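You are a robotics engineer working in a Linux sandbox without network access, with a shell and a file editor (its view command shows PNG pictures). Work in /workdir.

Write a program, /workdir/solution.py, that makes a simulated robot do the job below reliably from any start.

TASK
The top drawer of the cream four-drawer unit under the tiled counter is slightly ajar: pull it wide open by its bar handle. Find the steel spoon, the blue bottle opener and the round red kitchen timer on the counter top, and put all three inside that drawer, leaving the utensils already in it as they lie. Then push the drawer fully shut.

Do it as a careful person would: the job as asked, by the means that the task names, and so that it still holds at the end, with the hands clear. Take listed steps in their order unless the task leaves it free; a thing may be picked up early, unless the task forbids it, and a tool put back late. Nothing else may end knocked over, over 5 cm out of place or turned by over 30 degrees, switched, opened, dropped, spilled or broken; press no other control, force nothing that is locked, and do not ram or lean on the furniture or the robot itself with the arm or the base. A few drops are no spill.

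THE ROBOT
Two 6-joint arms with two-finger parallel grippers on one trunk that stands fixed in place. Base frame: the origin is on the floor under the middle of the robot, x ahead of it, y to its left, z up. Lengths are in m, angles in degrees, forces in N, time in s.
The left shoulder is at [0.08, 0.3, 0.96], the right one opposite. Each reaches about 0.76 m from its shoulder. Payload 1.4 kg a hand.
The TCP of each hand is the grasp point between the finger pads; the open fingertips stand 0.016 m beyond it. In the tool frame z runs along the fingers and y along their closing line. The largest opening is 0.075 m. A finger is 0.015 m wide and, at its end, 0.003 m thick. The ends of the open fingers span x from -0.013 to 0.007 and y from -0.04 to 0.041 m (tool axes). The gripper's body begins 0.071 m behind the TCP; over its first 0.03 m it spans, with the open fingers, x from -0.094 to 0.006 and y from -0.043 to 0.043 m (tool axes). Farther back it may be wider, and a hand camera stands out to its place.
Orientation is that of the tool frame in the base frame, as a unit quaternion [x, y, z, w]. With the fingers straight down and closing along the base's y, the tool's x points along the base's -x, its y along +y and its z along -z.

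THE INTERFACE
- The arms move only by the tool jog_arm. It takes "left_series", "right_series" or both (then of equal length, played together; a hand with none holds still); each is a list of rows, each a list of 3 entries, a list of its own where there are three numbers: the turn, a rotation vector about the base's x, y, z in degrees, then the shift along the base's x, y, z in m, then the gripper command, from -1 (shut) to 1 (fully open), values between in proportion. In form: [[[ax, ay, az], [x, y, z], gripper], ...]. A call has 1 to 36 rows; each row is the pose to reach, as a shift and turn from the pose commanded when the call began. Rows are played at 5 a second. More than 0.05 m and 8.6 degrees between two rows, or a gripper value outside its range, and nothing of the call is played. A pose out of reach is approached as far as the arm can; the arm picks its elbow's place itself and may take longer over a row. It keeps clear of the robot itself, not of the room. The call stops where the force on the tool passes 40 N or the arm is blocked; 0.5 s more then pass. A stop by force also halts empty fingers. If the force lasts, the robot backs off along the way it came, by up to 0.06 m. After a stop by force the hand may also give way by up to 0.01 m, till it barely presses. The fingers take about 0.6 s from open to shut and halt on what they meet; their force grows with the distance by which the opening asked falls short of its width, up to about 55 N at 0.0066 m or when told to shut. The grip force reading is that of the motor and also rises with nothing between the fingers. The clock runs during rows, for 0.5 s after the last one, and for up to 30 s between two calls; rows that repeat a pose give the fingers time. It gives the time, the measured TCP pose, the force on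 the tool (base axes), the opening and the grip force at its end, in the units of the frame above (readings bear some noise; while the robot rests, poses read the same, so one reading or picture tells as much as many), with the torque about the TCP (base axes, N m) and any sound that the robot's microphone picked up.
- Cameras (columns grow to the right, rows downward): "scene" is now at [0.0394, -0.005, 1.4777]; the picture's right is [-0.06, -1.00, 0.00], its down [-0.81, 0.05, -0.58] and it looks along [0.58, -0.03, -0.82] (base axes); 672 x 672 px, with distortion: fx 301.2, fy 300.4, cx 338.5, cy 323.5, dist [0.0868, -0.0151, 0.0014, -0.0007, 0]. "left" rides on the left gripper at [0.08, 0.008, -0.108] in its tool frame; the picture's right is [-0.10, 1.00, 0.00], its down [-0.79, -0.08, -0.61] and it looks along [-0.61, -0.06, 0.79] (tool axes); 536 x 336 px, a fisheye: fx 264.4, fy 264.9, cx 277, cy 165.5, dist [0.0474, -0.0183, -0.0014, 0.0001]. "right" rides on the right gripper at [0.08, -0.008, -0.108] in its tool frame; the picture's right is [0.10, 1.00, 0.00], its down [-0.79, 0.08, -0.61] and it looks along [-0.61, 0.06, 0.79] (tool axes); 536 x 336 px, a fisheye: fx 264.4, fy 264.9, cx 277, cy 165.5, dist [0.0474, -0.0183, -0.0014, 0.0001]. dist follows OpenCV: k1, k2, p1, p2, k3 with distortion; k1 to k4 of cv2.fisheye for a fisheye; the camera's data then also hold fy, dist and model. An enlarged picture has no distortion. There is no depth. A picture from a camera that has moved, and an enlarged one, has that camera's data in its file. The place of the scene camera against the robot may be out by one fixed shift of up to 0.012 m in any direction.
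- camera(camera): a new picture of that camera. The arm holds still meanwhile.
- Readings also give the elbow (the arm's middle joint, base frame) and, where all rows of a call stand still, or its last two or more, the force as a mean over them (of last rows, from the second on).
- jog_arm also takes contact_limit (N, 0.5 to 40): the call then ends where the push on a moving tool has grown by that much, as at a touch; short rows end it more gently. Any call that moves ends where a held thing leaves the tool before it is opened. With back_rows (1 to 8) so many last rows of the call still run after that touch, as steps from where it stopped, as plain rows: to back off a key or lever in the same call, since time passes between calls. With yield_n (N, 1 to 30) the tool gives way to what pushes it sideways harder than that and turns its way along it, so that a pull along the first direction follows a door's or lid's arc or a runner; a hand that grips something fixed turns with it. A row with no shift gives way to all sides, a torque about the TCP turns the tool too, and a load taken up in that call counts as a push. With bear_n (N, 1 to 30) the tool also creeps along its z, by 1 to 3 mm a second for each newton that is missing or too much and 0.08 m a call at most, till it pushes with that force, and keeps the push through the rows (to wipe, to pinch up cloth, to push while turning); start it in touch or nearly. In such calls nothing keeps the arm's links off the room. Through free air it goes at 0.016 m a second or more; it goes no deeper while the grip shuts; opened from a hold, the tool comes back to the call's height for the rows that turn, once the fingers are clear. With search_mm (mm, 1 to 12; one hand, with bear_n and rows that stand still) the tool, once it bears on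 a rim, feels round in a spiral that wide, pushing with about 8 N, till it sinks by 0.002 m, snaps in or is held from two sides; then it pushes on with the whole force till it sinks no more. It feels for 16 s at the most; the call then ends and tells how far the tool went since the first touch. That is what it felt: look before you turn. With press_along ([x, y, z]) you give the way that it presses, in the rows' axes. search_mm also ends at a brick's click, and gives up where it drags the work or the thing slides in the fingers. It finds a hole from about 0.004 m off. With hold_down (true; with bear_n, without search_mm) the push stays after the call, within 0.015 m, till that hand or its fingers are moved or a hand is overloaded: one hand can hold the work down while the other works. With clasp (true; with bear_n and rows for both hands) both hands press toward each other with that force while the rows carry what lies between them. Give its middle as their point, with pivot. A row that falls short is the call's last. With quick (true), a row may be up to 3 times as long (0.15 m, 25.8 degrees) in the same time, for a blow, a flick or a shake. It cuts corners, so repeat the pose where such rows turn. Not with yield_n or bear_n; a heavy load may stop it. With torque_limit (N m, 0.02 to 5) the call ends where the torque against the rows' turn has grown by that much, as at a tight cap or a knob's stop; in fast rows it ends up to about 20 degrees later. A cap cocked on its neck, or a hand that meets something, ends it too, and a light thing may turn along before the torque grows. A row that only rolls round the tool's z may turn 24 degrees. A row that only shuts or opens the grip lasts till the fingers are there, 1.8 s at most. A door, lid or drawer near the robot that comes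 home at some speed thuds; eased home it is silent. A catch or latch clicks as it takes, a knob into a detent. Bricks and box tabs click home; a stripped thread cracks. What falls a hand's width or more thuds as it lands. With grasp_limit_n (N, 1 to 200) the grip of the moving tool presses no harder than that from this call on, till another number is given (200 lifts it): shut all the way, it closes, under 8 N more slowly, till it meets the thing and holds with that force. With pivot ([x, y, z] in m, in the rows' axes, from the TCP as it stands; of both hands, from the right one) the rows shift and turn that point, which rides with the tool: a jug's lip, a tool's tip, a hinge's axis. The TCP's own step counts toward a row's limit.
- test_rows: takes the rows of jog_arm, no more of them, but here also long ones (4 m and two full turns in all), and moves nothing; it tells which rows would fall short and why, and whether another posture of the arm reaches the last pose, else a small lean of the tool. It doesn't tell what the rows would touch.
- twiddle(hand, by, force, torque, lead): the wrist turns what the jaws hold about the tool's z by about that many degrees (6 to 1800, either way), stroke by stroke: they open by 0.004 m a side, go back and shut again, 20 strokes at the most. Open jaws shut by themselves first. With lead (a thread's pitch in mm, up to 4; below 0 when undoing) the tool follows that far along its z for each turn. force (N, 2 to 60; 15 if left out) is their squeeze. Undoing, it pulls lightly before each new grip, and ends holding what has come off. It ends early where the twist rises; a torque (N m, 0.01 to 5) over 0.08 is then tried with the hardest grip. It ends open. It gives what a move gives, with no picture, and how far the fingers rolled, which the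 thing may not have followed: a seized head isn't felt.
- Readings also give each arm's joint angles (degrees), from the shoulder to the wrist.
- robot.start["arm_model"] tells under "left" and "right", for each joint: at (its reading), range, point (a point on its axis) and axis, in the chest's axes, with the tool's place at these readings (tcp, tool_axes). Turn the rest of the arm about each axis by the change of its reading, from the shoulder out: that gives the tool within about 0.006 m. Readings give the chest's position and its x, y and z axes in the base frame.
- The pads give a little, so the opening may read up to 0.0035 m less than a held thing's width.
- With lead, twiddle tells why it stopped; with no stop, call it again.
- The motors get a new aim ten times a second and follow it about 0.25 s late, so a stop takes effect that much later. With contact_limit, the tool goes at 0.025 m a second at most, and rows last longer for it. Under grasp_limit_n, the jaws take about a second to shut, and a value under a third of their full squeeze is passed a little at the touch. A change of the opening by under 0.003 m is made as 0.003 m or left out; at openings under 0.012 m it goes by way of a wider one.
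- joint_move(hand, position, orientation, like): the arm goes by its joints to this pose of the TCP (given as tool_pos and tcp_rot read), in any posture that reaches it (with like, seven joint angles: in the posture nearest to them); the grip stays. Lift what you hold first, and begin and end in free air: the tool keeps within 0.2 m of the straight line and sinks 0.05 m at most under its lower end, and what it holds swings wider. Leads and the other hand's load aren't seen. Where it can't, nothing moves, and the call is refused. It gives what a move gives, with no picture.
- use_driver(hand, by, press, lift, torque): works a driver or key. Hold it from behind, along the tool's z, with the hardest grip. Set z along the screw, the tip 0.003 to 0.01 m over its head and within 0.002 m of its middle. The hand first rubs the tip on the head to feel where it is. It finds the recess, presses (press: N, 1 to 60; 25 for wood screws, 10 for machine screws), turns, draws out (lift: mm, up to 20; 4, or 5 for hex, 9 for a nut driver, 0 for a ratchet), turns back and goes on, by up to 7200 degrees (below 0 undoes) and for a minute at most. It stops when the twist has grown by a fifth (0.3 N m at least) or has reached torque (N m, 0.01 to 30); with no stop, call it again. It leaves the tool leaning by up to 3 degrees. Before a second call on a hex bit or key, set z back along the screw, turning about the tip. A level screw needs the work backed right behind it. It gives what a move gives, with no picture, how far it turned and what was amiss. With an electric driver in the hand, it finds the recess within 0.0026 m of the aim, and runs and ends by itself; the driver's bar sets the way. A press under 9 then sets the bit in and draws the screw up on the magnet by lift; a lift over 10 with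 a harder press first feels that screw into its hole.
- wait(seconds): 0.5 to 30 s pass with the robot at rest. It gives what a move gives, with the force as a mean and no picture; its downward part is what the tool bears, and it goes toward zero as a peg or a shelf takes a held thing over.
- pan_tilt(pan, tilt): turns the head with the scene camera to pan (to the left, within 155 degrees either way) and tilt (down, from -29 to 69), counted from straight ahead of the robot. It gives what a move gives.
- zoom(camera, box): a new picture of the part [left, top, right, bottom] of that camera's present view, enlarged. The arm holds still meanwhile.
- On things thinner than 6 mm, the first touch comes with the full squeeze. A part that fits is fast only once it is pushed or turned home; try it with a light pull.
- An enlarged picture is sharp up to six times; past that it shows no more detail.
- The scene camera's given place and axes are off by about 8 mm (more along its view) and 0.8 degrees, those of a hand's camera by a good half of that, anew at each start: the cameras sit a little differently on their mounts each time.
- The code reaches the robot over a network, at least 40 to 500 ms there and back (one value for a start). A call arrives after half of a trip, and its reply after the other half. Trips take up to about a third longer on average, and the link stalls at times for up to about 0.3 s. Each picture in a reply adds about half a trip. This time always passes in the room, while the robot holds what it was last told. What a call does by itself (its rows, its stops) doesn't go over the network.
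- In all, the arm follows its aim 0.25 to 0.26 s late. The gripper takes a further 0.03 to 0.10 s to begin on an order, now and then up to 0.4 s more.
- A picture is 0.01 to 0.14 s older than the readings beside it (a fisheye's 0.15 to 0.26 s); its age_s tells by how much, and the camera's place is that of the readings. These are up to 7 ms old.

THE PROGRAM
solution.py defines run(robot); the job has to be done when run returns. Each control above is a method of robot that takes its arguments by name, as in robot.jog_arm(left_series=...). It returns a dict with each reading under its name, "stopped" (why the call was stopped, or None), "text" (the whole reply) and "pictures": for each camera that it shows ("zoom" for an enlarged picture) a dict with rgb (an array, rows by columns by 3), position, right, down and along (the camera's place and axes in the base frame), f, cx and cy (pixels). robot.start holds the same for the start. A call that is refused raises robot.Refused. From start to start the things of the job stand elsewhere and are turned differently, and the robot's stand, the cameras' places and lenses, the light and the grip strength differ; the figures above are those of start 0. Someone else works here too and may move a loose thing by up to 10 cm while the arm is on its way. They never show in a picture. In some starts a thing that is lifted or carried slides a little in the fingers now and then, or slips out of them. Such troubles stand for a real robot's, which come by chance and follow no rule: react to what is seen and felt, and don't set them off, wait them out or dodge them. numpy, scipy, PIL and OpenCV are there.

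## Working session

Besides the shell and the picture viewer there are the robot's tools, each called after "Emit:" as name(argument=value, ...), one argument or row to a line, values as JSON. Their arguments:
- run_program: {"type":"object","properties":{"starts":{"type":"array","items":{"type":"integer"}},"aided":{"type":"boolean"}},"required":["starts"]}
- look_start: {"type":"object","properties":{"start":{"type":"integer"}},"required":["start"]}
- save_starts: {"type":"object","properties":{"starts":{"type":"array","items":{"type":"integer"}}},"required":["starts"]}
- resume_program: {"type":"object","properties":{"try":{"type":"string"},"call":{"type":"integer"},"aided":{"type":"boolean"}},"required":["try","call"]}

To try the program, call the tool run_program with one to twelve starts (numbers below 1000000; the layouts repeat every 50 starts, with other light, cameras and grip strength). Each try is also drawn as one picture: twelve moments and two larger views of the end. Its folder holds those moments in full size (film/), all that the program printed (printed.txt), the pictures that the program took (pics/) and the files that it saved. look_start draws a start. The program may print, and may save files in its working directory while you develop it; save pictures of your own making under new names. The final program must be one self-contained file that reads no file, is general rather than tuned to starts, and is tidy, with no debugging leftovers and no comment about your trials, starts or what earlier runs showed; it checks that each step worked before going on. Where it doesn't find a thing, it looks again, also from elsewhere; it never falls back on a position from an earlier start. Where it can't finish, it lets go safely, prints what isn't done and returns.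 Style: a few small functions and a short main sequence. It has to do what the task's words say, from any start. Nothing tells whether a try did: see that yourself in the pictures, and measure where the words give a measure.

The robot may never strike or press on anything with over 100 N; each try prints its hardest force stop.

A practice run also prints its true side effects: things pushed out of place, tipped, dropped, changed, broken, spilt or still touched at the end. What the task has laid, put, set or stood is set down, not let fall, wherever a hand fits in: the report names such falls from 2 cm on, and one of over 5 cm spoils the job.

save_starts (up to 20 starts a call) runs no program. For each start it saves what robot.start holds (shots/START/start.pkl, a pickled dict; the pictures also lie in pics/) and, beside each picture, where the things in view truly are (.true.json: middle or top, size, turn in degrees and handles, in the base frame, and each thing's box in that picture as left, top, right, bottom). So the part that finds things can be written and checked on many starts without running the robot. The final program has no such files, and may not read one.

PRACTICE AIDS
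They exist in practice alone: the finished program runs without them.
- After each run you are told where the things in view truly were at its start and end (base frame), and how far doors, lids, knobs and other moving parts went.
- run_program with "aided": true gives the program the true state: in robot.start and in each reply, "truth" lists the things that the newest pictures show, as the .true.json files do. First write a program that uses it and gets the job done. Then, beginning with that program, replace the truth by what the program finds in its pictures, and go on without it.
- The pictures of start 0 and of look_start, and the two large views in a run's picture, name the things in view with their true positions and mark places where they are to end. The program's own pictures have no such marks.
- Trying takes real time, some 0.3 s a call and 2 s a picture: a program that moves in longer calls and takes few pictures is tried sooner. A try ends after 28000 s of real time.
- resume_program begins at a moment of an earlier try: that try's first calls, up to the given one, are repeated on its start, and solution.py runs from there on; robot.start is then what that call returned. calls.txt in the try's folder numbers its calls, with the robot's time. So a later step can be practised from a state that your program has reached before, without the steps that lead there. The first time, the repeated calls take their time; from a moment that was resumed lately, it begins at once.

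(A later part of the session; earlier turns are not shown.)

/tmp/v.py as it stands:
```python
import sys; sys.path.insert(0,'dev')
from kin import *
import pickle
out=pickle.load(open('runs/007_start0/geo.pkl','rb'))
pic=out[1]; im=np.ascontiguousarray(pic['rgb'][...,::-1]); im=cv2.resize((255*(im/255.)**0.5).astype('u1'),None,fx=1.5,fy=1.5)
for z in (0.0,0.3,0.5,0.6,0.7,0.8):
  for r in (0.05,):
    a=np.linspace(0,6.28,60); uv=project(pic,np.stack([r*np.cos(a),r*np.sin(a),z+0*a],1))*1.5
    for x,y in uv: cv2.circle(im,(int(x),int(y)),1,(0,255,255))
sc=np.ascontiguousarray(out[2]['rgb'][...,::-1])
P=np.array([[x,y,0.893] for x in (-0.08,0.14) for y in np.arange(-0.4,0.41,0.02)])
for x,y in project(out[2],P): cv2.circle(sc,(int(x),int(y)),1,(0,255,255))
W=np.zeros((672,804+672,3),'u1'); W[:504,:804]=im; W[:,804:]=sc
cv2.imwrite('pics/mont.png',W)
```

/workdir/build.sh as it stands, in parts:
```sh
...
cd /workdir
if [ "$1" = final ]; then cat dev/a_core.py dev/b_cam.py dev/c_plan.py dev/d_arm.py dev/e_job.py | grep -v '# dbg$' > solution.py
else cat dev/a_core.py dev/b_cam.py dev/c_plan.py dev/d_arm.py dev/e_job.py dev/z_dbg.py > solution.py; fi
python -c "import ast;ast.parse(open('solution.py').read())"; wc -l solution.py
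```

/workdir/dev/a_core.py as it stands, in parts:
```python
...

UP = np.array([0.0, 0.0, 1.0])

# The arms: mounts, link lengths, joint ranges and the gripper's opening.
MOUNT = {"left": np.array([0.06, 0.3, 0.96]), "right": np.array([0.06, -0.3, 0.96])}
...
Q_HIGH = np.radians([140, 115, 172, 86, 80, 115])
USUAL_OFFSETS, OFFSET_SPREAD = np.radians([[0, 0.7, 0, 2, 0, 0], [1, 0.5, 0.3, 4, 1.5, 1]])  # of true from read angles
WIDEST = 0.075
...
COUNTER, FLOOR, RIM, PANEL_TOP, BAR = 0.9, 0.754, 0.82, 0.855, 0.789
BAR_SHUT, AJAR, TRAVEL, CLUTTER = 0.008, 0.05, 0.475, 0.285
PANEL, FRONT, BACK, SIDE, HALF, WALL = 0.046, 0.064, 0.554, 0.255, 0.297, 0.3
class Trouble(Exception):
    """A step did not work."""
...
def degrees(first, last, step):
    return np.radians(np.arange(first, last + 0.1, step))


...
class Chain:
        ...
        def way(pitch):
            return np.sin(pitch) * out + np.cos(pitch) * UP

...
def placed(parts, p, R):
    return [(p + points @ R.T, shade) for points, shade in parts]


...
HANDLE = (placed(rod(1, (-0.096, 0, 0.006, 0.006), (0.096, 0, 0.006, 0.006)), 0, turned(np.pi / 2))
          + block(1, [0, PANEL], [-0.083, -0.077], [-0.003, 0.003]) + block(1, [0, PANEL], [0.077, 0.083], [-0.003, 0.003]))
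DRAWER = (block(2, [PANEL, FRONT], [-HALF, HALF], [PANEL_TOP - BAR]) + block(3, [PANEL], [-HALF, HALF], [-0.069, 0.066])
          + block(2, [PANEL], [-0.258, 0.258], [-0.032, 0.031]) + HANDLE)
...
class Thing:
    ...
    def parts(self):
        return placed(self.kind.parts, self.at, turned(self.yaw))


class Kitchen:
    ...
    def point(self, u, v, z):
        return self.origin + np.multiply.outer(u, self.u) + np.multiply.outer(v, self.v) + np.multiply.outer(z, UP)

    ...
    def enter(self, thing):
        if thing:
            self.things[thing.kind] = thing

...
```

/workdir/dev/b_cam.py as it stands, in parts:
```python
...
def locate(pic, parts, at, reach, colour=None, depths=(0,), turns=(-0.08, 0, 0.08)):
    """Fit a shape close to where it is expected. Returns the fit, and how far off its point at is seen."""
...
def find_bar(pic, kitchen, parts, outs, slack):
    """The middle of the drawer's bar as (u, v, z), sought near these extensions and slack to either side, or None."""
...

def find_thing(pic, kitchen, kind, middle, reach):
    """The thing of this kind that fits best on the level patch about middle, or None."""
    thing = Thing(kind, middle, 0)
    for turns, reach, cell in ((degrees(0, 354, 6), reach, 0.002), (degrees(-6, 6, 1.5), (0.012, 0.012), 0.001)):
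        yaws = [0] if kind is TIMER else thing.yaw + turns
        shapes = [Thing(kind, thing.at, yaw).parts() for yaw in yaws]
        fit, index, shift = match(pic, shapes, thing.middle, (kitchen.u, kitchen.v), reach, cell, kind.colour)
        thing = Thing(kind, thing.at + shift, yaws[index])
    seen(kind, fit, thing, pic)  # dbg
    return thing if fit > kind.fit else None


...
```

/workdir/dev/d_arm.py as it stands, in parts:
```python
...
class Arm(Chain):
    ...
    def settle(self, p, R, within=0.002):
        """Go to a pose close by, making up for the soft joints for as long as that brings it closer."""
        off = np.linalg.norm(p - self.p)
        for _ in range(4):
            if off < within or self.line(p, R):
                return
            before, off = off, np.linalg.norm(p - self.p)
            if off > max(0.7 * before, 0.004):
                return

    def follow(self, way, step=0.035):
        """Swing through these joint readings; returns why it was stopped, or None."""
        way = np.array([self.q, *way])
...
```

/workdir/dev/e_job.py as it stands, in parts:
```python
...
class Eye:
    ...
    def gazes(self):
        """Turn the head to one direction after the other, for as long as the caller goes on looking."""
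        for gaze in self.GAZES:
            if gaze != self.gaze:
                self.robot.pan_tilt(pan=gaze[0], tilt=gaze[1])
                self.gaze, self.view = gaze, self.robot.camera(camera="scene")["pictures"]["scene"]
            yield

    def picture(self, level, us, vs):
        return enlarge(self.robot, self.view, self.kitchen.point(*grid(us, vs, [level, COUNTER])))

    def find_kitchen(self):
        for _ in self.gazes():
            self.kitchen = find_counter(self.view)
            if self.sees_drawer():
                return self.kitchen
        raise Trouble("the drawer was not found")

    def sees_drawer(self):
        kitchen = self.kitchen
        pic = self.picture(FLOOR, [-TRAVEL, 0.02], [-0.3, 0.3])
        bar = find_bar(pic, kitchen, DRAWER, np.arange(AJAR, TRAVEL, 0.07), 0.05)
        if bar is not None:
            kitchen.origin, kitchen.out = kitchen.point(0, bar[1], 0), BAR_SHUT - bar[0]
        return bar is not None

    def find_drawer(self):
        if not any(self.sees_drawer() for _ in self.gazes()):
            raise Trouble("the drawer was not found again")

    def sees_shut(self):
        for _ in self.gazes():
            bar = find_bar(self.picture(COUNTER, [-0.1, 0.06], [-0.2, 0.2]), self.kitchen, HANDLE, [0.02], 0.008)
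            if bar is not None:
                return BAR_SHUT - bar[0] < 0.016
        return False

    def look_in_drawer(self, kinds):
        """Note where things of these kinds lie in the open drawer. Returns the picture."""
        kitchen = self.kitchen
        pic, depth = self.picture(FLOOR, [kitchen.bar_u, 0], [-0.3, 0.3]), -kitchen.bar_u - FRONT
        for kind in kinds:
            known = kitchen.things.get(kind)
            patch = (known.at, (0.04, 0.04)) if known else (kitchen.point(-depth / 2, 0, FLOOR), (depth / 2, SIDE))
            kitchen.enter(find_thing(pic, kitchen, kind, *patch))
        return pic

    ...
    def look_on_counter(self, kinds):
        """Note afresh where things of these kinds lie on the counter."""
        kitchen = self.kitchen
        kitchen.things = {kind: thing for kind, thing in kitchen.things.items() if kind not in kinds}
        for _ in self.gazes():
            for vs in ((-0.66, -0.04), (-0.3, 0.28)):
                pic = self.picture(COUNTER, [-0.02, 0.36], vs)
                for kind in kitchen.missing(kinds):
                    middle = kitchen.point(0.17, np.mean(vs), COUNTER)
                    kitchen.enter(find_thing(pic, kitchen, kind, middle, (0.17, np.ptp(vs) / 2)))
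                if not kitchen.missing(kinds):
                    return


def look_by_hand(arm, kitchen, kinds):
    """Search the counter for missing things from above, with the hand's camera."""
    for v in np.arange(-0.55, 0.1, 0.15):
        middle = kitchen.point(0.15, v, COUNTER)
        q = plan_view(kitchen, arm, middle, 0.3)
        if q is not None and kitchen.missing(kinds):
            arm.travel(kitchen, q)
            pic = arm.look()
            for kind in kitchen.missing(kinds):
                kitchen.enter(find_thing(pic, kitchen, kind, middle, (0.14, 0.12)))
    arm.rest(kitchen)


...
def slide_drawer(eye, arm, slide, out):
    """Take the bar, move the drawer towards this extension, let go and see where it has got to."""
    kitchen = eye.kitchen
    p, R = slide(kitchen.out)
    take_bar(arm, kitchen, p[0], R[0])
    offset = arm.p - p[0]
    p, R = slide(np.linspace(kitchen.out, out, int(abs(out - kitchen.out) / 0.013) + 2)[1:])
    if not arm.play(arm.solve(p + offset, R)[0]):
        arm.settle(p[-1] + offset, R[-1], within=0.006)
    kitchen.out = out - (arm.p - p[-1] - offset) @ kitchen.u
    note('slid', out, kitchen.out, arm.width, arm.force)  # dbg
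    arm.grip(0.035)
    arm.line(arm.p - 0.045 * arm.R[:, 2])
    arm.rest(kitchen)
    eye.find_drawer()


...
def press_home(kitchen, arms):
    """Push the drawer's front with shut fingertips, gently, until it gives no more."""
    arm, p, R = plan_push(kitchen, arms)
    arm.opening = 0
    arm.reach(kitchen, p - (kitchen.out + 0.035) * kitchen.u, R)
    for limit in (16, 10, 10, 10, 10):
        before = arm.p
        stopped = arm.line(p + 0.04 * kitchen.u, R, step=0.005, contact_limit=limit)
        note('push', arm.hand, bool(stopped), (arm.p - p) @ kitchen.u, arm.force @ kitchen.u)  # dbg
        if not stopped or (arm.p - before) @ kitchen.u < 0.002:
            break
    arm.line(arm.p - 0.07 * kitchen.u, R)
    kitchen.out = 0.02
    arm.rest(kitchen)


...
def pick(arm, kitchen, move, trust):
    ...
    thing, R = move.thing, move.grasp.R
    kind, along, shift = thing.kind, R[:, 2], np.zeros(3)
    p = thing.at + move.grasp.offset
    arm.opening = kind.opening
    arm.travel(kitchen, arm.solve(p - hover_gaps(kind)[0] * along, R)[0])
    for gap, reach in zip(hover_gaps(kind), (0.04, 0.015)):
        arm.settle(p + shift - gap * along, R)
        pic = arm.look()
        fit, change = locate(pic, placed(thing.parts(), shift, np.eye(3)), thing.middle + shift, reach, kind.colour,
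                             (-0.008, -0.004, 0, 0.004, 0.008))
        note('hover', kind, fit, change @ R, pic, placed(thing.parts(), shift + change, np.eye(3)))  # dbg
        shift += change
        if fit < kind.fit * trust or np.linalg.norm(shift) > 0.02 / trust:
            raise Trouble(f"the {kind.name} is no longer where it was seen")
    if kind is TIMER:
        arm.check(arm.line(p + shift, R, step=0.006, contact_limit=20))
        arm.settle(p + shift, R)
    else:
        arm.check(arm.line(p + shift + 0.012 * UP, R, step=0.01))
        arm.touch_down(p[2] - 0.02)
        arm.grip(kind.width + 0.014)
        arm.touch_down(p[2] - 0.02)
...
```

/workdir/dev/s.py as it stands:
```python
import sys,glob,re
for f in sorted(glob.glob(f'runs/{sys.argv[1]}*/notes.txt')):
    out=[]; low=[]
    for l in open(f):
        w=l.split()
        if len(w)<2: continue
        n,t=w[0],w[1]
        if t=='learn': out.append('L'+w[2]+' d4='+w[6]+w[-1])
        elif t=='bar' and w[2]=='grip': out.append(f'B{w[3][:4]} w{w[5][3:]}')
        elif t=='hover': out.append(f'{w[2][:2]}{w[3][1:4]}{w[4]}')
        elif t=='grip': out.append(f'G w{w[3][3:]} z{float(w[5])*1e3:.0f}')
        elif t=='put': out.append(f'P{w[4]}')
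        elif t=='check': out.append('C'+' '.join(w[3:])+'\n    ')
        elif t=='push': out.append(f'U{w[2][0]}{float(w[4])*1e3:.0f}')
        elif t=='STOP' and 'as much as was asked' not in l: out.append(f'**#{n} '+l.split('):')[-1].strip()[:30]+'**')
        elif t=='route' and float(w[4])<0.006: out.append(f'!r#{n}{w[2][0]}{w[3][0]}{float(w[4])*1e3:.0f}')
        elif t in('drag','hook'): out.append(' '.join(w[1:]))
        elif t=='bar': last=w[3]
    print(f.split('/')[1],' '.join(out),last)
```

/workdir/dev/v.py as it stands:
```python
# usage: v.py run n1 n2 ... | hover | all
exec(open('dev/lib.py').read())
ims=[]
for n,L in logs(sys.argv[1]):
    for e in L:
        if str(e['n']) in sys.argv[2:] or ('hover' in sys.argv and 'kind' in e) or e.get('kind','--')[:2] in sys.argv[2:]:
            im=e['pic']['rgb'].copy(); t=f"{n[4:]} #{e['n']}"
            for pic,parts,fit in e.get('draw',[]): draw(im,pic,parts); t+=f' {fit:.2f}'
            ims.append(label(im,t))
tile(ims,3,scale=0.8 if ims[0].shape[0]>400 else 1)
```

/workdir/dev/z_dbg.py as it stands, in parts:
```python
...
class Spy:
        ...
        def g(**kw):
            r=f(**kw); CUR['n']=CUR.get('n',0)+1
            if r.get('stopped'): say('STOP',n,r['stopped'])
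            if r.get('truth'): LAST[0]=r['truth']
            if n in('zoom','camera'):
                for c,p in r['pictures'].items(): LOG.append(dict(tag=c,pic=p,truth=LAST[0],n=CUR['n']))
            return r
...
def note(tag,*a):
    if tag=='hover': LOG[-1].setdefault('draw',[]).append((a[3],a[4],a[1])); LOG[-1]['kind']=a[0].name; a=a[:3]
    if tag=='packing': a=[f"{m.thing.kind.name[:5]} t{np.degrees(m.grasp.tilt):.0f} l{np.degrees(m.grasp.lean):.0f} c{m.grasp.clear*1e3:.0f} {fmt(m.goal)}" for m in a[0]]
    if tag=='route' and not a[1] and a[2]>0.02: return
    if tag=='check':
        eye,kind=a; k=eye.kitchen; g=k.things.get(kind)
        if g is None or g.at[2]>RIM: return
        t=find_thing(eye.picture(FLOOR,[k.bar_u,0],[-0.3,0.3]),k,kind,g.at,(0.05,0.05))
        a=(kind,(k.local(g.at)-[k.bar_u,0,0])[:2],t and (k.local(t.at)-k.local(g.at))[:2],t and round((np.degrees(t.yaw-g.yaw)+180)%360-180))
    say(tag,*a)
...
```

```bash
cd /workdir; cp dev/[a-e]_*.py dev/old/; python - <<'E'
import re
def sub(f,a,b):
    s=open(f).read(); assert s.count(a)==1,(f,a,s.count(a)); open(f,'w').write(s.replace(a,b))
A,B,C,D,E=('dev/a_core.py','dev/b_cam.py','dev/c_plan.py','dev/d_arm.py','dev/e_job.py')
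sub(A,'[0, 0.7, 0, 2, 0, 0]','[0, 0.35, 0, 2, 0, 0]')
sub(B,'''def find_thing(pic, kitchen, kind, middle, reach):
    """The thing of this kind that fits best on the level patch about middle, or None."""
    thing = Thing(kind, middle, 0)
    for turns, reach, cell in ((degrees(0, 354, 6), reach, 0.002), (degrees(-6, 6, 1.5), (0.012, 0.012), 0.001)):
''','''def find_thing(pic, kitchen, thing, reach, turn=180):
    """The best fit to a thing that may be shifted by reach and turned by turn from where it is guessed, or None."""
    kind = thing.kind
    for turns, reach, cell in ((degrees(-turn, turn, 6), reach, 0.002), (degrees(-6, 6, 1.5), (0.012, 0.012), 0.001)):
''')
sub(E,'''            if self.sees_drawer():
                return self.kitchen
        raise Trouble("the drawer was not found")

    def sees_drawer(self):
        kitchen = self.kitchen
        pic = self.picture(FLOOR, [-TRAVEL, 0.02], [-0.3, 0.3])
        bar = find_bar(pic, kitchen, DRAWER, np.arange(AJAR, TRAVEL, 0.07), 0.05)
        if bar is not None:
            kitchen.origin, kitchen.out = kitchen.point(0, bar[1], 0), BAR_SHUT - bar[0]
        return bar is not None

    def find_drawer(self):
        if not any(self.sees_drawer() for _ in self.gazes()):
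            raise Trouble("the drawer was not found again")

    def sees_shut(self):
        for _ in self.gazes():
            bar = find_bar(self.picture(COUNTER, [-0.1, 0.06], [-0.2, 0.2]), self.kitchen, HANDLE, [0.02], 0.008)
            if bar is not None:
                return BAR_SHUT - bar[0] < 0.016
        return False
''','''            if self.sees_drawer([AJAR]):
                return self.kitchen
        raise Trouble("the drawer was not found")

    def sees_drawer(self, outs):
        """Seek the drawer's front near these extensions, and note where it is."""
        kitchen = self.kitchen
        bar = find_bar(self.picture(FLOOR, [-TRAVEL, 0.02], [-0.3, 0.3]), kitchen, DRAWER, outs, 0.05)
        if bar is not None:
            kitchen.origin, kitchen.out = kitchen.point(0, bar[1], 0), BAR_SHUT - bar[0]
        return bar is not None

    def sees_bar(self):
        """Seek the bar of the drawer whose front is under the counter, and note how far it is out."""
        bar = find_bar(self.picture(COUNTER, [-0.14, 0.06], [-0.2, 0.2]), self.kitchen, HANDLE, [self.kitchen.out], 0.016)
        if bar is not None:
            self.kitchen.out = BAR_SHUT - bar[0]
        return bar is not None

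    def find_drawer(self):
        """See how far the drawer is out: first about where it is thought to be, then all along its way."""
        out = self.kitchen.out
        if not (any(self.sees_bar() if out < 2 * AJAR else self.sees_drawer([out]) for _ in self.gazes())
                or any(self.sees_drawer(np.arange(AJAR, TRAVEL, 0.07)) for _ in self.gazes())):
            raise Trouble("the drawer was not found again")
''')
sub(E,'''            known = kitchen.things.get(kind)
            patch = (known.at, (0.04, 0.04)) if known else (kitchen.point(-depth / 2, 0, FLOOR), (depth / 2, SIDE))
            kitchen.enter(find_thing(pic, kitchen, kind, *patch))
''','''            if kind in kitchen.things:
                kitchen.enter(find_thing(pic, kitchen, kitchen.things[kind], (0.02, 0.02), turn=12))
            else:
                guess = Thing(kind, kitchen.point(-depth / 2, 0, FLOOR), 0)
                kitchen.enter(find_thing(pic, kitchen, guess, (depth / 2, SIDE)))
''')
sub(E,'''                    middle = kitchen.point(0.17, np.mean(vs), COUNTER)
                    kitchen.enter(find_thing(pic, kitchen, kind, middle, (0.17, np.ptp(vs) / 2)))
''','''                    guess = Thing(kind, kitchen.point(0.17, np.mean(vs), COUNTER), 0)
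                    kitchen.enter(find_thing(pic, kitchen, guess, (0.17, np.ptp(vs) / 2)))
''')
sub(E,'find_thing(pic, kitchen, kind, middle, (0.14, 0.12))','find_thing(pic, kitchen, Thing(kind, middle, 0), (0.14, 0.12))')
sub(E,'for limit in (16, 10, 10, 10, 10):','for limit in (18, 24, 24, 24, 24):')
sub(E,'''    for _ in range(4):
        if eye.kitchen.out > AJAR + 0.04:
            slide_drawer(eye, left, slide, AJAR)
        if eye.kitchen.out <= AJAR + 0.04:
            press_home(eye.kitchen, (left, right))
            if eye.sees_shut():
                return
            eye.find_drawer()
''','''    kitchen = eye.kitchen
    kitchen.free, kitchen.things = None, {}
    for _ in range(6):
        if kitchen.out > 2 * AJAR:
            slide_drawer(eye, left, slide, AJAR)
        else:
            press_home(kitchen, (left, right))
            eye.find_drawer()
            if kitchen.out < 0.014:
                return
''')
sub(E,'''        fit, change = locate(pic, placed(thing.parts(), shift, np.eye(3)), thing.middle + shift, reach, kind.colour,
                             (-0.008, -0.004, 0, 0.004, 0.008))
        note('hover', kind, fit, change @ R, pic, placed(thing.parts(), shift + change, np.eye(3)))  # dbg
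        shift += change
        if fit < kind.fit * trust or np.linalg.norm(shift) > 0.02 / trust:
''','''        fit, change = locate(pic, placed(thing.parts(), shift, np.eye(3)), thing.middle + shift, reach, kind.colour)
        ray = thing.middle + shift + change - pic["position"]
        change -= ray * ((shift + change) * LEVEL_WEIGHTS @ ray) / (ray * LEVEL_WEIGHTS @ ray)
        note('hover', kind, fit, change @ R, pic, placed(thing.parts(), shift + change, np.eye(3)))  # dbg
        shift += change
        if fit < 0.6 * kind.fit * trust or np.linalg.norm(shift) > 0.025 / trust:
''')
sub(A,'UP = np.array([0.0, 0.0, 1.0])\n','UP = np.array([0.0, 0.0, 1.0])\nLEVEL_WEIGHTS = np.array([1, 1, 9])  # the height of a lying thing is known better than its place\n')
sub('dev/z_dbg.py',"k,kind,g.at,(0.05,0.05))","k,g,(0.03,0.03),18)")
E
./build.sh
```

```text
1243 solution.py
```

Emit:
run_program(
  starts=[57],
)

```text
start 57: the program ran to its end; ended at 298 s after 158 calls; force stops 0; side effects: none; picture: runs/021_start57/film.png
truly, at the start (base frame, m): top drawer middle [0.79, -0.167, 0.772], slid to 0.05 (shut 0.0, open 0.475); bottle opener middle [0.576, -0.367, 0.912], turned 178.0 degrees; steel spoon middle [0.431, -0.503, 0.908], turned 112.0 degrees; kitchen timer middle [0.49, -0.278, 0.917], turned -119.0 degrees; hand towel middle [0.45, 0.518, 1.116], its own corners [[0.335, 0.607, 0.989], [0.539, 0.411, 0.992], [0.556, 0.433, 0.995], [0.359, 0.625, 0.999]], 7% lying open; left cupboard door middle [0.31, -0.438, 0.506], turned to 0.0 degrees (shut 0.0, open 108.0); piece of avocado middle [0.662, -0.499, 0.917], turned 165.0 degrees; piece of avocado middle [0.691, -0.461, 0.915], turned -115.0 degrees
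truly, at the end (base frame, m): top drawer middle [0.825, -0.203, 0.772], slid to 0.0 (shut 0.0, open 0.475); hand towel middle [0.45, 0.518, 1.116], its own corners [[0.335, 0.607, 0.989], [0.539, 0.411, 0.992], [0.556, 0.433, 0.995], [0.359, 0.625, 0.999]], 7% lying open; blender lid middle [0.428, -0.711, 0.922], turned -135.0 degrees
truly, parts that move: top drawer slides from 0 (shut) to 475 (open) mm: 50 at the start, 0 to 435.4 on the way, 0 at the end; left cupboard door turns from 0 (shut) to 108 (open) degrees: 0 at the start, 0 to 0 on the way, 0 at the end; dial turns from 0 (shut) to 355 (open) degrees: 0 at the start, 0 to 0 on the way, 0 at the end; second drawer slides from 0 (shut) to 475 (open) mm: 0 at the start, 0 to 0 on the way, 0 at the end; kitchen scale tare button slides from 0 (shut) to 2 (open) mm: -0 at the start, -0 to -0 on the way, -0 at the end; third drawer slides from 0 (shut) to 475 (open) mm: 0 at the start, 0 to 0 on the way, 0 at the end
```

Emit:
run_program(
  starts=[59,61,62,63,64,65,66,67],
)

```text
start 59: the program ran to its end; ended at 275 s after 164 calls; force stops 0; side effects: none; picture: runs/022_start59/film.png
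truly, at the start (base frame, m): top drawer middle [0.86, -0.097, 0.772], slid to 0.05 (shut 0.0, open 0.475); bottle opener middle [0.684, -0.274, 0.912], turned -126.0 degrees; kitchen timer middle [0.602, -0.164, 0.917], turned -145.0 degrees; dial middle [0.602, -0.164, 0.948], turned to 0.0 degrees (shut 0.0, open 355.0); hand towel middle [0.52, 0.588, 1.116], its own corners [[0.406, 0.678, 0.989], [0.609, 0.481, 0.992], [0.626, 0.504, 0.995], [0.43, 0.696, 0.999]], 7% lying open; left cupboard door middle [0.38, -0.367, 0.506], turned to 0.0 degrees (shut 0.0, open 108.0); blender lid middle [0.499, -0.64, 0.922], turned -135.0 degrees
truly, at the end (base frame, m): top drawer middle [0.896, -0.132, 0.772], slid to 0.0 (shut 0.0, open 0.475); hand towel middle [0.52, 0.588, 1.116], its own corners [[0.406, 0.678, 0.989], [0.609, 0.481, 0.992], [0.626, 0.504, 0.995], [0.43, 0.696, 0.999]], 7% lying open; blender lid middle [0.499, -0.64, 0.922], turned -135.0 degrees
truly, parts that move: top drawer slides from 0 (shut) to 475 (open) mm: 50 at the start, 0 to 439.5 on the way, 0 at the end; dial turns from 0 (shut) to 355 (open) degrees: 0 at the start, 0 to 0 on the way, 0 at the end; left cupboard door turns from 0 (shut) to 108 (open) degrees: 0 at the start, 0 to 0 on the way, 0 at the end; second drawer slides from 0 (shut) to 475 (open) mm: 0 at the start, 0 to 0 on the way, 0 at the end; kitchen scale tare button slides from 0 (shut) to 2 (open) mm: -0 at the start, -0 to -0 on the way, -0 at the end; third drawer slides from 0 (shut) to 475 (open) mm: 0 at the start, 0 to 0 on the way, 0 at the end

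start 61: the program ran to its end; ended at 259 s after 162 calls; force stops 0; side effects: none; picture: runs/022_start61/film.png
truly, at the start (base frame, m): top drawer middle [0.79, -0.167, 0.772], slid to 0.05 (shut 0.0, open 0.475); bottle opener middle [0.561, -0.293, 0.912], turned 130.0 degrees; steel spoon middle [0.415, -0.431, 0.908], turned -4.0 degrees; kitchen timer middle [0.608, -0.24, 0.917], turned -135.0 degrees; dial middle [0.608, -0.24, 0.948], turned to 0.0 degrees (shut 0.0, open 355.0); hand towel middle [0.45, 0.518, 1.116], its own corners [[0.335, 0.607, 0.989], [0.539, 0.411, 0.992], [0.556, 0.433, 0.995], [0.359, 0.625, 0.999]], 7% lying open; left cupboard door middle [0.31, -0.438, 0.506], turned to 0.0 degrees (shut 0.0, open 108.0); piece of avocado middle [0.662, -0.499, 0.917], turned 165.0 degrees; piece of avocado middle [0.691, -0.461, 0.915], turned -115.0 degrees
truly, at the end (base frame, m): top drawer middle [0.825, -0.203, 0.772], slid to 0.0 (shut 0.0, open 0.475); hand towel middle [0.45, 0.518, 1.116], its own corners [[0.335, 0.607, 0.989], [0.539, 0.411, 0.992], [0.556, 0.433, 0.995], [0.359, 0.625, 0.999]], 7% lying open; blender lid middle [0.428, -0.711, 0.922], turned -135.0 degrees
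truly, parts that move: top drawer slides from 0 (shut) to 475 (open) mm: 50 at the start, 0 to 435.4 on the way, 0 at the end; dial turns from 0 (shut) to 355 (open) degrees: 0 at the start, 0 to 0 on the way, 0 at the end; left cupboard door turns from 0 (shut) to 108 (open) degrees: 0 at the start, 0 to 0 on the way, 0 at the end; second drawer slides from 0 (shut) to 475 (open) mm: 0 at the start, 0 to 0 on the way, 0 at the end; kitchen scale tare button slides from 0 (shut) to 2 (open) mm: -0 at the start, -0 to -0 on the way, -0 at the end; third drawer slides from 0 (shut) to 475 (open) mm: 0 at the start, 0 to 0 on the way, 0 at the end

start 62: the program ran to its end; ended at 289 s after 171 calls; force stops 0; side effects: none; picture: runs/022_start62/film.png
truly, at the start (base frame, m): top drawer middle [0.86, -0.097, 0.772], slid to 0.05 (shut 0.0, open 0.475); bottle opener middle [0.537, -0.229, 0.912], turned 132.0 degrees; steel spoon middle [0.543, -0.436, 0.908], turned -23.0 degrees; kitchen timer middle [0.615, -0.133, 0.917], turned -9.0 degrees; dial middle [0.615, -0.133, 0.948], turned to 0.0 degrees (shut 0.0, open 355.0); hand towel middle [0.52, 0.588, 1.116], its own corners [[0.406, 0.678, 0.989], [0.609, 0.481, 0.992], [0.626, 0.504, 0.995], [0.43, 0.696, 0.999]], 7% lying open; left cupboard door middle [0.38, -0.367, 0.506], turned to 0.0 degrees (shut 0.0, open 108.0); blender lid middle [0.499, -0.64, 0.922], turned -135.0 degrees
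truly, at the end (base frame, m): top drawer middle [0.896, -0.132, 0.772], slid to 0.0 (shut 0.0, open 0.475); hand towel middle [0.52, 0.588, 1.116], its own corners [[0.406, 0.678, 0.989], [0.609, 0.481, 0.992], [0.626, 0.504, 0.995], [0.43, 0.696, 0.999]], 7% lying open; blender lid middle [0.499, -0.64, 0.922], turned -135.0 degrees
truly, parts that move: top drawer slides from 0 (shut) to 475 (open) mm: 50 at the start, 0 to 447.1 on the way, 0 at the end; dial turns from 0 (shut) to 355 (open) degrees: 0 at the start, 0 to 0 on the way, 0 at the end; left cupboard door turns from 0 (shut) to 108 (open) degrees: 0 at the start, 0 to 0 on the way, 0 at the end; second drawer slides from 0 (shut) to 475 (open) mm: 0 at the start, 0 to 0 on the way, 0 at the end; kitchen scale tare button slides from 0 (shut) to 2 (open) mm: -0 at the start, -0 to -0 on the way, -0 at the end; third drawer slides from 0 (shut) to 475 (open) mm: 0 at the start, 0 to 0 on the way, 0 at the end

start 63: the program ran to its end; ended at 268 s after 162 calls; force stops 0; side effects: none; picture: runs/022_start63/film.png
truly, at the start (base frame, m): top drawer middle [0.86, -0.167, 0.772], slid to 0.05 (shut 0.0, open 0.475); bottle opener middle [0.595, -0.412, 0.912], turned -54.0 degrees; steel spoon middle [0.428, -0.448, 0.908], turned -14.0 degrees; kitchen timer middle [0.577, -0.219, 0.917], turned 174.0 degrees; dial middle [0.577, -0.219, 0.948], turned to 0.0 degrees (shut 0.0, open 355.0); hand towel middle [0.52, 0.518, 1.116], its own corners [[0.406, 0.607, 0.989], [0.609, 0.411, 0.992], [0.626, 0.433, 0.995], [0.43, 0.625, 0.999]], 7% lying open; left cupboard door middle [0.38, -0.438, 0.506], turned to 0.0 degrees (shut 0.0, open 108.0)
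truly, at the end (base frame, m): top drawer middle [0.896, -0.203, 0.772], slid to 0.0 (shut 0.0, open 0.475); hand towel middle [0.52, 0.518, 1.116], its own corners [[0.406, 0.607, 0.989], [0.609, 0.411, 0.992], [0.626, 0.433, 0.995], [0.43, 0.625, 0.999]], 7% lying open
truly, parts that move: top drawer slides from 0 (shut) to 475 (open) mm: 50 at the start, 0 to 451.3 on the way, 0 at the end; dial turns from 0 (shut) to 355 (open) degrees: 0 at the start, 0 to 4.5 on the way, 1 at the end; left cupboard door turns from 0 (shut) to 108 (open) degrees: 0 at the start, 0 to 0 on the way, 0 at the end; second drawer slides from 0 (shut) to 475 (open) mm: 0 at the start, 0 to 0 on the way, 0 at the end; kitchen scale tare button slides from 0 (shut) to 2 (open) mm: -0 at the start, -0 to -0 on the way, -0 at the end; third drawer slides from 0 (shut) to 475 (open) mm: 0 at the start, 0 to 0 on the way, 0 at the end

start 64: the program ran to its end; ended at 294 s after 161 calls; force stops 0; side effects: kitchen timer was let fall 3 cm into its place; picture: runs/022_start64/film.png
truly, at the start (base frame, m): top drawer middle [0.86, -0.097, 0.772], slid to 0.05 (shut 0.0, open 0.475); bottle opener middle [0.65, -0.303, 0.912], turned -91.0 degrees; steel spoon middle [0.462, -0.416, 0.908], turned 133.0 degrees; kitchen timer middle [0.625, -0.144, 0.917], turned 101.0 degrees; dial middle [0.625, -0.144, 0.948], turned to 0.0 degrees (shut 0.0, open 355.0); hand towel middle [0.52, 0.588, 1.116], its own corners [[0.406, 0.678, 0.989], [0.609, 0.481, 0.992], [0.626, 0.504, 0.995], [0.43, 0.696, 0.999]], 7% lying open; left cupboard door middle [0.38, -0.367, 0.506], turned to 0.0 degrees (shut 0.0, open 108.0); blender lid middle [0.499, -0.64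, 0.922], turned -135.0 degrees
truly, at the end (base frame, m): top drawer middle [0.896, -0.132, 0.772], slid to 0.0 (shut 0.0, open 0.475); blender lid middle [0.499, -0.64, 0.922], turned -135.0 degrees; hand towel middle [0.52, 0.588, 1.116], its own corners [[0.406, 0.678, 0.989], [0.609, 0.481, 0.992], [0.626, 0.504, 0.995], [0.43, 0.696, 0.999]], 7% lying open
truly, parts that move: top drawer slides from 0 (shut) to 475 (open) mm: 50 at the start, 0 to 453.5 on the way, 0 at the end; dial turns from 0 (shut) to 355 (open) degrees: 0 at the start, 0 to 0 on the way, 0 at the end; left cupboard door turns from 0 (shut) to 108 (open) degrees: 0 at the start, 0 to 0 on the way, 0 at the end; second drawer slides from 0 (shut) to 475 (open) mm: 0 at the start, 0 to 0 on the way, 0 at the end; kitchen scale tare button slides from 0 (shut) to 2 (open) mm: -0 at the start, -0 to -0 on the way, -0 at the end; third drawer slides from 0 (shut) to 475 (open) mm: 0 at the start, 0 to 0 on the way, 0 at the end

start 65: the program ran to its end; ended at 166 s after 103 calls; force stops 0; side effects: none; picture: runs/022_start65/film.png
truly, at the start (base frame, m): top drawer middle [0.896, -0.061, 0.772], slid to 0.05 (shut 0.0, open 0.475); bottle opener middle [0.584, -0.168, 0.912], turned -69.0 degrees; steel spoon middle [0.634, -0.375, 0.908], turned -132.0 degrees; kitchen timer middle [0.739, -0.166, 0.917], turned 68.0 degrees; left cupboard door middle [0.416, -0.332, 0.506], turned to 0.0 degrees (shut 0.0, open 108.0); hand towel middle [0.556, 0.624, 1.116], its own corners [[0.441, 0.713, 0.989], [0.645, 0.517, 0.992], [0.662, 0.539, 0.995], [0.465, 0.731, 0.999]], 7% lying open; blender lid middle [0.534, -0.605, 0.922], turned -135.0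 degrees
truly, at the end (base frame, m): top drawer middle [0.611, 0.223, 0.772], slid to 0.4527 (shut 0.0, open 0.475); bottle opener middle [0.414, 0.229, 0.765], turned 34.0 degrees; top drawer inside top [0.658, 0.177, 0.754], turned -135.0 degrees; steel spoon middle [0.45, 0.184, 0.762], turned -150.0 degrees; kitchen timer middle [0.739, -0.166, 0.917], turned 68.0 degrees; measuring cup middle [0.524, 0.085, 0.78], turned -45.0 degrees; blender lid middle [0.534, -0.605, 0.922], turned -135.0 degrees
truly, parts that move: top drawer slides from 0 (shut) to 475 (open) mm: 50 at the start, 50 to 452.7 on the way, 452.7 at the end; left cupboard door turns from 0 (shut) to 108 (open) degrees: 0 at the start, 0 to 0 on the way, 0 at the end; dial turns from 0 (shut) to 355 (open) degrees: 0 at the start, 0 to 0 on the way, 0 at the end; second drawer slides from 0 (shut) to 475 (open) mm: 0 at the start, 0 to 0 on the way, 0 at the end; kitchen scale tare button slides from 0 (shut) to 2 (open) mm: -0 at the start, -0 to -0 on the way, -0 at the end; third drawer slides from 0 (shut) to 475 (open) mm: 0 at the start, 0 to 0 on the way, 0 at the end
Not done: not every thing could be found, reached and kept hold of.

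start 66: the program ran to its end; ended at 273 s after 165 calls; force stops 2, the hardest at 45 N; side effects: none; picture: runs/022_start66/film.png
truly, at the start (base frame, m): top drawer middle [0.79, -0.238, 0.772], slid to 0.05 (shut 0.0, open 0.475); bottle opener middle [0.566, -0.421, 0.912], turned 111.0 degrees; steel spoon middle [0.395, -0.557, 0.908], turned -103.0 degrees; kitchen timer middle [0.508, -0.293, 0.917], turned -9.0 degrees; dial middle [0.508, -0.293, 0.948], turned to 0.0 degrees (shut 0.0, open 355.0); hand towel middle [0.45, 0.447, 1.116], its own corners [[0.335, 0.536, 0.989], [0.539, 0.34, 0.992], [0.556, 0.362, 0.995], [0.359, 0.555, 0.999]], 7% lying open; left cupboard door middle [0.31, -0.509, 0.506], turned to 0.0 degrees (shut 0.0, open 108.0); piece of avocado middle [0.662, -0.569, 0.917], turned 165.0 degrees
truly, at the end (base frame, m): top drawer middle [0.825, -0.274, 0.772], slid to 0.0 (shut 0.0, open 0.475); hand towel middle [0.45, 0.447, 1.116], its own corners [[0.335, 0.536, 0.989], [0.539, 0.34, 0.992], [0.556, 0.362, 0.995], [0.359, 0.555, 0.999]], 7% lying open
truly, parts that move: top drawer slides from 0 (shut) to 475 (open) mm: 50 at the start, 0 to 435.5 on the way, 0 at the end; dial turns from 0 (shut) to 355 (open) degrees: 0 at the start, 0 to 0 on the way, 0 at the end; left cupboard door turns from 0 (shut) to 108 (open) degrees: 0 at the start, 0 to 0 on the way, 0 at the end; second drawer slides from 0 (shut) to 475 (open) mm: 0 at the start, 0 to 0 on the way, 0 at the end; kitchen scale tare button slides from 0 (shut) to 2 (open) mm: -0 at the start, -0 to -0 on the way, -0 at the end; third drawer slides from 0 (shut) to 475 (open) mm: 0 at the start, 0 to 0 on the way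, 0 at the end

start 67: the program ran to its end; ended at 336 s after 206 calls; force stops 0; side effects: none; picture: runs/022_start67/film.png
truly, at the start (base frame, m): top drawer middle [0.896, -0.132, 0.772], slid to 0.05 (shut 0.0, open 0.475); bottle opener middle [0.665, -0.286, 0.912], turned 134.0 degrees; steel spoon middle [0.514, -0.472, 0.908], turned 86.0 degrees; kitchen timer middle [0.679, -0.19, 0.917], turned 52.0 degrees; hand towel middle [0.556, 0.553, 1.116], its own corners [[0.441, 0.642, 0.989], [0.645, 0.446, 0.992], [0.662, 0.468, 0.995], [0.465, 0.661, 0.999]], 7% lying open; dial middle [0.679, -0.19, 0.948], turned to 0.0 degrees (shut 0.0, open 355.0); left cupboard door middle [0.416, -0.403, 0.506], turned to 0.0 degrees (shut 0.0, open 108.0); blender lid middle [0.534, -0.675, 0.922], turned -135.0 degrees
truly, at the end (base frame, m): top drawer middle [0.931, -0.167, 0.772], slid to 0.0 (shut 0.0, open 0.475); hand towel middle [0.556, 0.553, 1.116], its own corners [[0.441, 0.642, 0.989], [0.645, 0.446, 0.992], [0.662, 0.468, 0.995], [0.465, 0.661, 0.999]], 7% lying open
truly, parts that move: top drawer slides from 0 (shut) to 475 (open) mm: 50 at the start, 0 to 448.9 on the way, 0 at the end; dial turns from 0 (shut) to 355 (open) degrees: 0 at the start, 0 to 0 on the way, 0 at the end; left cupboard door turns from 0 (shut) to 108 (open) degrees: 0 at the start, 0 to 0 on the way, 0 at the end; second drawer slides from 0 (shut) to 475 (open) mm: 0 at the start, 0 to 0 on the way, 0 at the end; kitchen scale tare button slides from 0 (shut) to 2 (open) mm: -0 at the start, -0 to -0 on the way, -0 at the end; third drawer slides from 0 (shut) to 475 (open) mm: 0 at the start, 0 to 0 on the way, 0 at the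 end
Trying again, as the grip missed the spoon.
Trying again, as the timer is no longer where it was seen.
```

```bash
cd /workdir; python dev/s.py 022; grep -n "" runs/022_start64/notes.txt | tail -32
```

```text
022_start59 B0.24 w11 L6 d4=-0.1,[1,3,2,3,2,0] sp.43[3,0,-1] sp.42[1,2,0] G w08 z-2 P[4,5,1] C[124,-163] [-4,11] -2
     bo.24[-3,3,0] bo.20[2,2,-2] G w18 z0 !r#95rb-4 P[2,2,4] C[172,-163] [-4,5] 2
     ti.52[4,1,-2] ti.48[1,0,0] G w61 z-4 ti.50[-6,1,1] P[8,4,-2] C[356,-211] [4,9] -45
     B0.27 w10 Ul-28 Ul-28 [16,1,789]
022_start61 B0.14 w11 L6 d4=-0.0,[1,1,1,2,1,3] sp.55[9,-1,-1] sp.50[-9,-1,1] G w08 z-3 P[1,4,0] C[172,-115] [0,4] -2
     bo.39[-2,-1,0] bo.37[-1,-1,0] G w19 z-3 P[1,3,1] C[116,-147] [-1,-1] -3
     ti.54[5,-1,-2] ti.50[0,1,0] G w61 z-2 ti.46[-7,2,7] P[12,6,-3] C[348,-211] [5,12] -45
     B0.12 w11 Ul-16 Ul-16 [19,3,789]
022_start62 B0.20 w00 B0.24 w12 L5 d4=-1.0,[3,3,2,3,4] sp.61[1,-1,0] sp.53[0,-2,0] G w09 z-0 !r#65rs4 P[1,1,-2] C[356,-203] [7,3] -2
     bo.26[-5,3,2] bo.25[0,0,0] G w18 z-2 !r#99rb3 P[7,11,-1] C[116,-83] [-3,20] -4
     ti.59[0,-8,0] ti.58[0,0,0] G w61 z-7 ti.42[-13,0,2] P[2,5,-1] C[148,-195] [-3,1] -35
     B0.18 w12 Ul9 Ul9 [8,-4,789]
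022_start63 B0.24 w11 L6 d4=-0.6,[3,2,2,2,2,3] sp.74[5,-2,-1] sp.57[-1,-1,0] G w09 z-1 P[2,4,0] C[156,-115] [-6,19] -3
     bo.42[0,1,0] bo.42[0,0,0] G w19 z-3 !r#94rb2 P[3,6,1] C[116,-163] [-5,17] 0
     ti.47[2,-5,-1] ti.45[0,0,0] G w61 z-0 ti.12[5,-2,36] P[4,2,34] ti.13[5,-1,43] P[3,1,34] C[324,-211] [-3,7] -55
     B0.31 w11 Ur-9 Ur-9 [6,4,789]
022_start64 B0.21 w00 B0.19 w12 L5 d4=1.2,[3,2,3,2,1] sp.54[-12,6,3] sp.40[-3,-2,1] G w08 z-3 P[2,3,-2] C[156,-163] [4,-2] -6
     bo.31[17,12,1] bo.32[-1,2,2] G w20 z-11 !r#93rb-8 P[5,7,-3] C[116,-139] [13,12] -2
     ti.39[-1,-10,0] ti.34[-1,1,1] G w61 z2 ti.34[-13,-1,22] P[4,4,24] C[348,-211] [-4,-9] -45
     B0.27 w12 Ul12 Ul12 [18,-6,789]
022_start65 B0.19 w12 L4 d4=0.1,[2,2,3,1] sp.53[-5,4,1] sp.54[0,0,0] G w07 z-0 !r#59rs2 P[0,1,7] C[172,-155] [-6,7] -4
     bo.44[3,-6,-3] bo.29[-2,1,1] G w19 z-1 !r#88rb4 P[0,1,14] C[108,-155] [2,19] -2
     [-458,-2,789]
022_start66 B0.20 w12 **#19 the force on the tool passed i** L6 d4=-3.1,[1,5,2,3,1,2] sp.56[3,3,0] sp.65[0,-1,0] G w08 z-2 P[3,4,0] C[108,-123] [-1,10] 2
     bo.39[4,4,0] bo.42[4,-2,-1] G w17 z-2 P[3,4,-1] **#108 the force on the tool passed i** C[156,-107] [4,8] 0
     ti.60[1,-2,0] ti.55[0,2,0] G w61 z-1 ti.42[-9,1,6] P[6,1,-1] C[348,-211] [4,-3] -45
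     B0.20 w12 Ur-18 Ur-18 [16,0,789]
022_start67 B0.10 w12 L5 d4=2.7,[1,2,2,2,1] sp.46[-5,5,2] sp.39[1,-1,0] G w07 z-2 **#57 the held thing left the tool; ** sp.50[-5,5,2] sp.45[1,0,0] G w07 z-2 P[1,3,4] C[164,-203] [-2,-5] 0
     bo.25[-4,4,3] bo.22[0,0,0] G w17 z-4 P[6,7,-1] C[108,-83] [-3,16] 0
     ti.52[2,-5,-1] ti.00[-17,14,7] ti.39[3,-2,-2] ti.24[1,1,0] G w59 z-2 !r#151rt4 ti.26[-17,0,18] P[1,2,21] ti.26[-20,1,22] P[1,7,34] ti.26[-21,-4,22] P[5,3,15] C[148,-155] [10,-12] -105
     B0.22 w12 Ur-5 Ur-5 [6,-4,789]
55:101 touch -0.016 [2,2,2]
56:102 touch -0.001 [-1,-1,4]
57:102 put bottl 0.020 [5,7,-3] ([375,176,754] y35)
58:103 touch -0.000 [-5,-5,6]
59:108 seen bottl 0.431 ([393,176,754] y34)
60:108 check bottl [116,-139] [13,12] -2
61:109 seen timer 0.543 ([604,-140,900] y0)
62:110 seen measu 0.562 ([448,74,754] y315)
63:110 seen spoon 0.484 ([388,127,754] y209)
64:110 seen bottl 0.428 ([394,176,754] y35)
65:110 packing timer t32 l0 c28 ([490,-38,754] y45)
66:115 hand right 0.200 [1,-7,5]
67:115 hover timer 0.395 [-1,-10,0]
68:121 hand right 0.216 [2,-7,4]
69:121 hover timer 0.340 [-1,1,1]
70:124 grip timer 0.061 [-3,-1,0] 0.002
71:125 route right timer 0.024
72:129 hover timer 0.346 [-13,-1,22]
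73:132 touch -0.005 [1,2,1]
74:132 put timer 0.060 [4,4,24] ([490,-38,754] y45)
75:133 touch -0.004 [-6,-3,2]
76:138 seen timer 0.340 ([481,-41,754] y0)
77:138 check timer [348,-211] [-4,-9] -45
78:143 hand left 0.234 [6,-1,-6]
79:148 bar grip 0.274 [2,-6,0] 0.012 [-5,-4,1]
80:150 slid 0.050 0.053 0.012 [-12,5,3]
81:154 bar 0.576 [-53,-12,789]
82:157 STOP jog_arm stopped in row 24 (left hand): the force on the tool changed by as much as was asked; the 
83:157 push left True 0.012 0.998
84:158 STOP jog_arm stopped in row 3 (left hand): the force on the tool changed by as much as was asked; the c
85:158 push left True 0.012 4.827
86:161 bar 0.367 [18,-6,789]
```

```bash
cd /workdir; python dev/v.py 022_start6[347] ti; for s in 63 67; do grep -A22 "packing timer" runs/022_start$s/notes.txt | tail -26; done
```

```text
107 packing timer t24 l0 c29 ([511,-106,754] y45)
111 hand right 0.260 [7,-2,-11]
111 hover timer 0.476 [2,-5,-1]
115 hand right 0.270 [7,-1,-11]
115 hover timer 0.455 [0,0,0]
121 grip timer 0.061 [0,1,0] -0.000
122 route right timer 0.023
126 hover timer 0.121 [5,-2,36]
129 touch -0.000 [-3,-2,4]
129 put timer 0.060 [4,2,34] ([511,-106,754] y45)
130 route right timer 0.012
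134 hover timer 0.134 [5,-1,43]
137 touch -0.000 [-4,-2,4]
137 put timer 0.060 [3,1,34] ([488,-84,754] y55)
138 touch -0.000 [-5,-3,6]
143 seen timer 0.536 ([491,-76,754] y0)
143 check timer [324,-211] [-3,7] -55
147 hand left 0.137 [2,-1,-3]
150 bar grip 0.315 [9,0,5] 0.011 [0,1,4]
151 slid 0.050 0.054 0.011 [-12,5,3]
155 bar 0.562 [-39,3,789]
158 STOP jog_arm stopped in row 20 (right hand): the force on the tool changed by as much as was asked; the
158 push right True -0.009 0.141
140 seen measu 0.648 ([489,43,754] y315)
140 seen spoon 0.462 ([399,68,754] y295)
140 seen bottl 0.338 ([458,209,754] y223)
140 packing timer t48 l0 c19 ([500,166,754] y25)
140 route right None 0.018
144 hand right 0.232 [-1,-8,5]
144 hover timer 0.397 [3,-2,-2]
147 hand right 0.231 [0,-8,5]
147 hover timer 0.244 [1,1,0]
150 grip timer 0.059 [0,-1,0] -0.002
151 route right timer 0.004
158 hover timer 0.263 [-17,0,18]
162 touch -0.003 [2,2,-1]
162 put timer 0.059 [1,2,21] ([500,166,754] y25)
163 route right timer 0.029
169 hover timer 0.264 [-20,1,22]
172 touch -0.000 [2,4,3]
172 put timer 0.059 [1,7,34] ([483,138,754] y65)
173 route right timer 0.013
178 hover timer 0.266 [-21,-4,22]
181 touch -0.005 [2,2,0]
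181 put timer 0.059 [5,3,15] ([426,116,754] y105)
182 touch -0.005 [0,1,2]
185 route right None 0.007
187 seen timer 0.553 ([425,100,754] y0)
187 check timer [148,-155] [10,-12] -105
```

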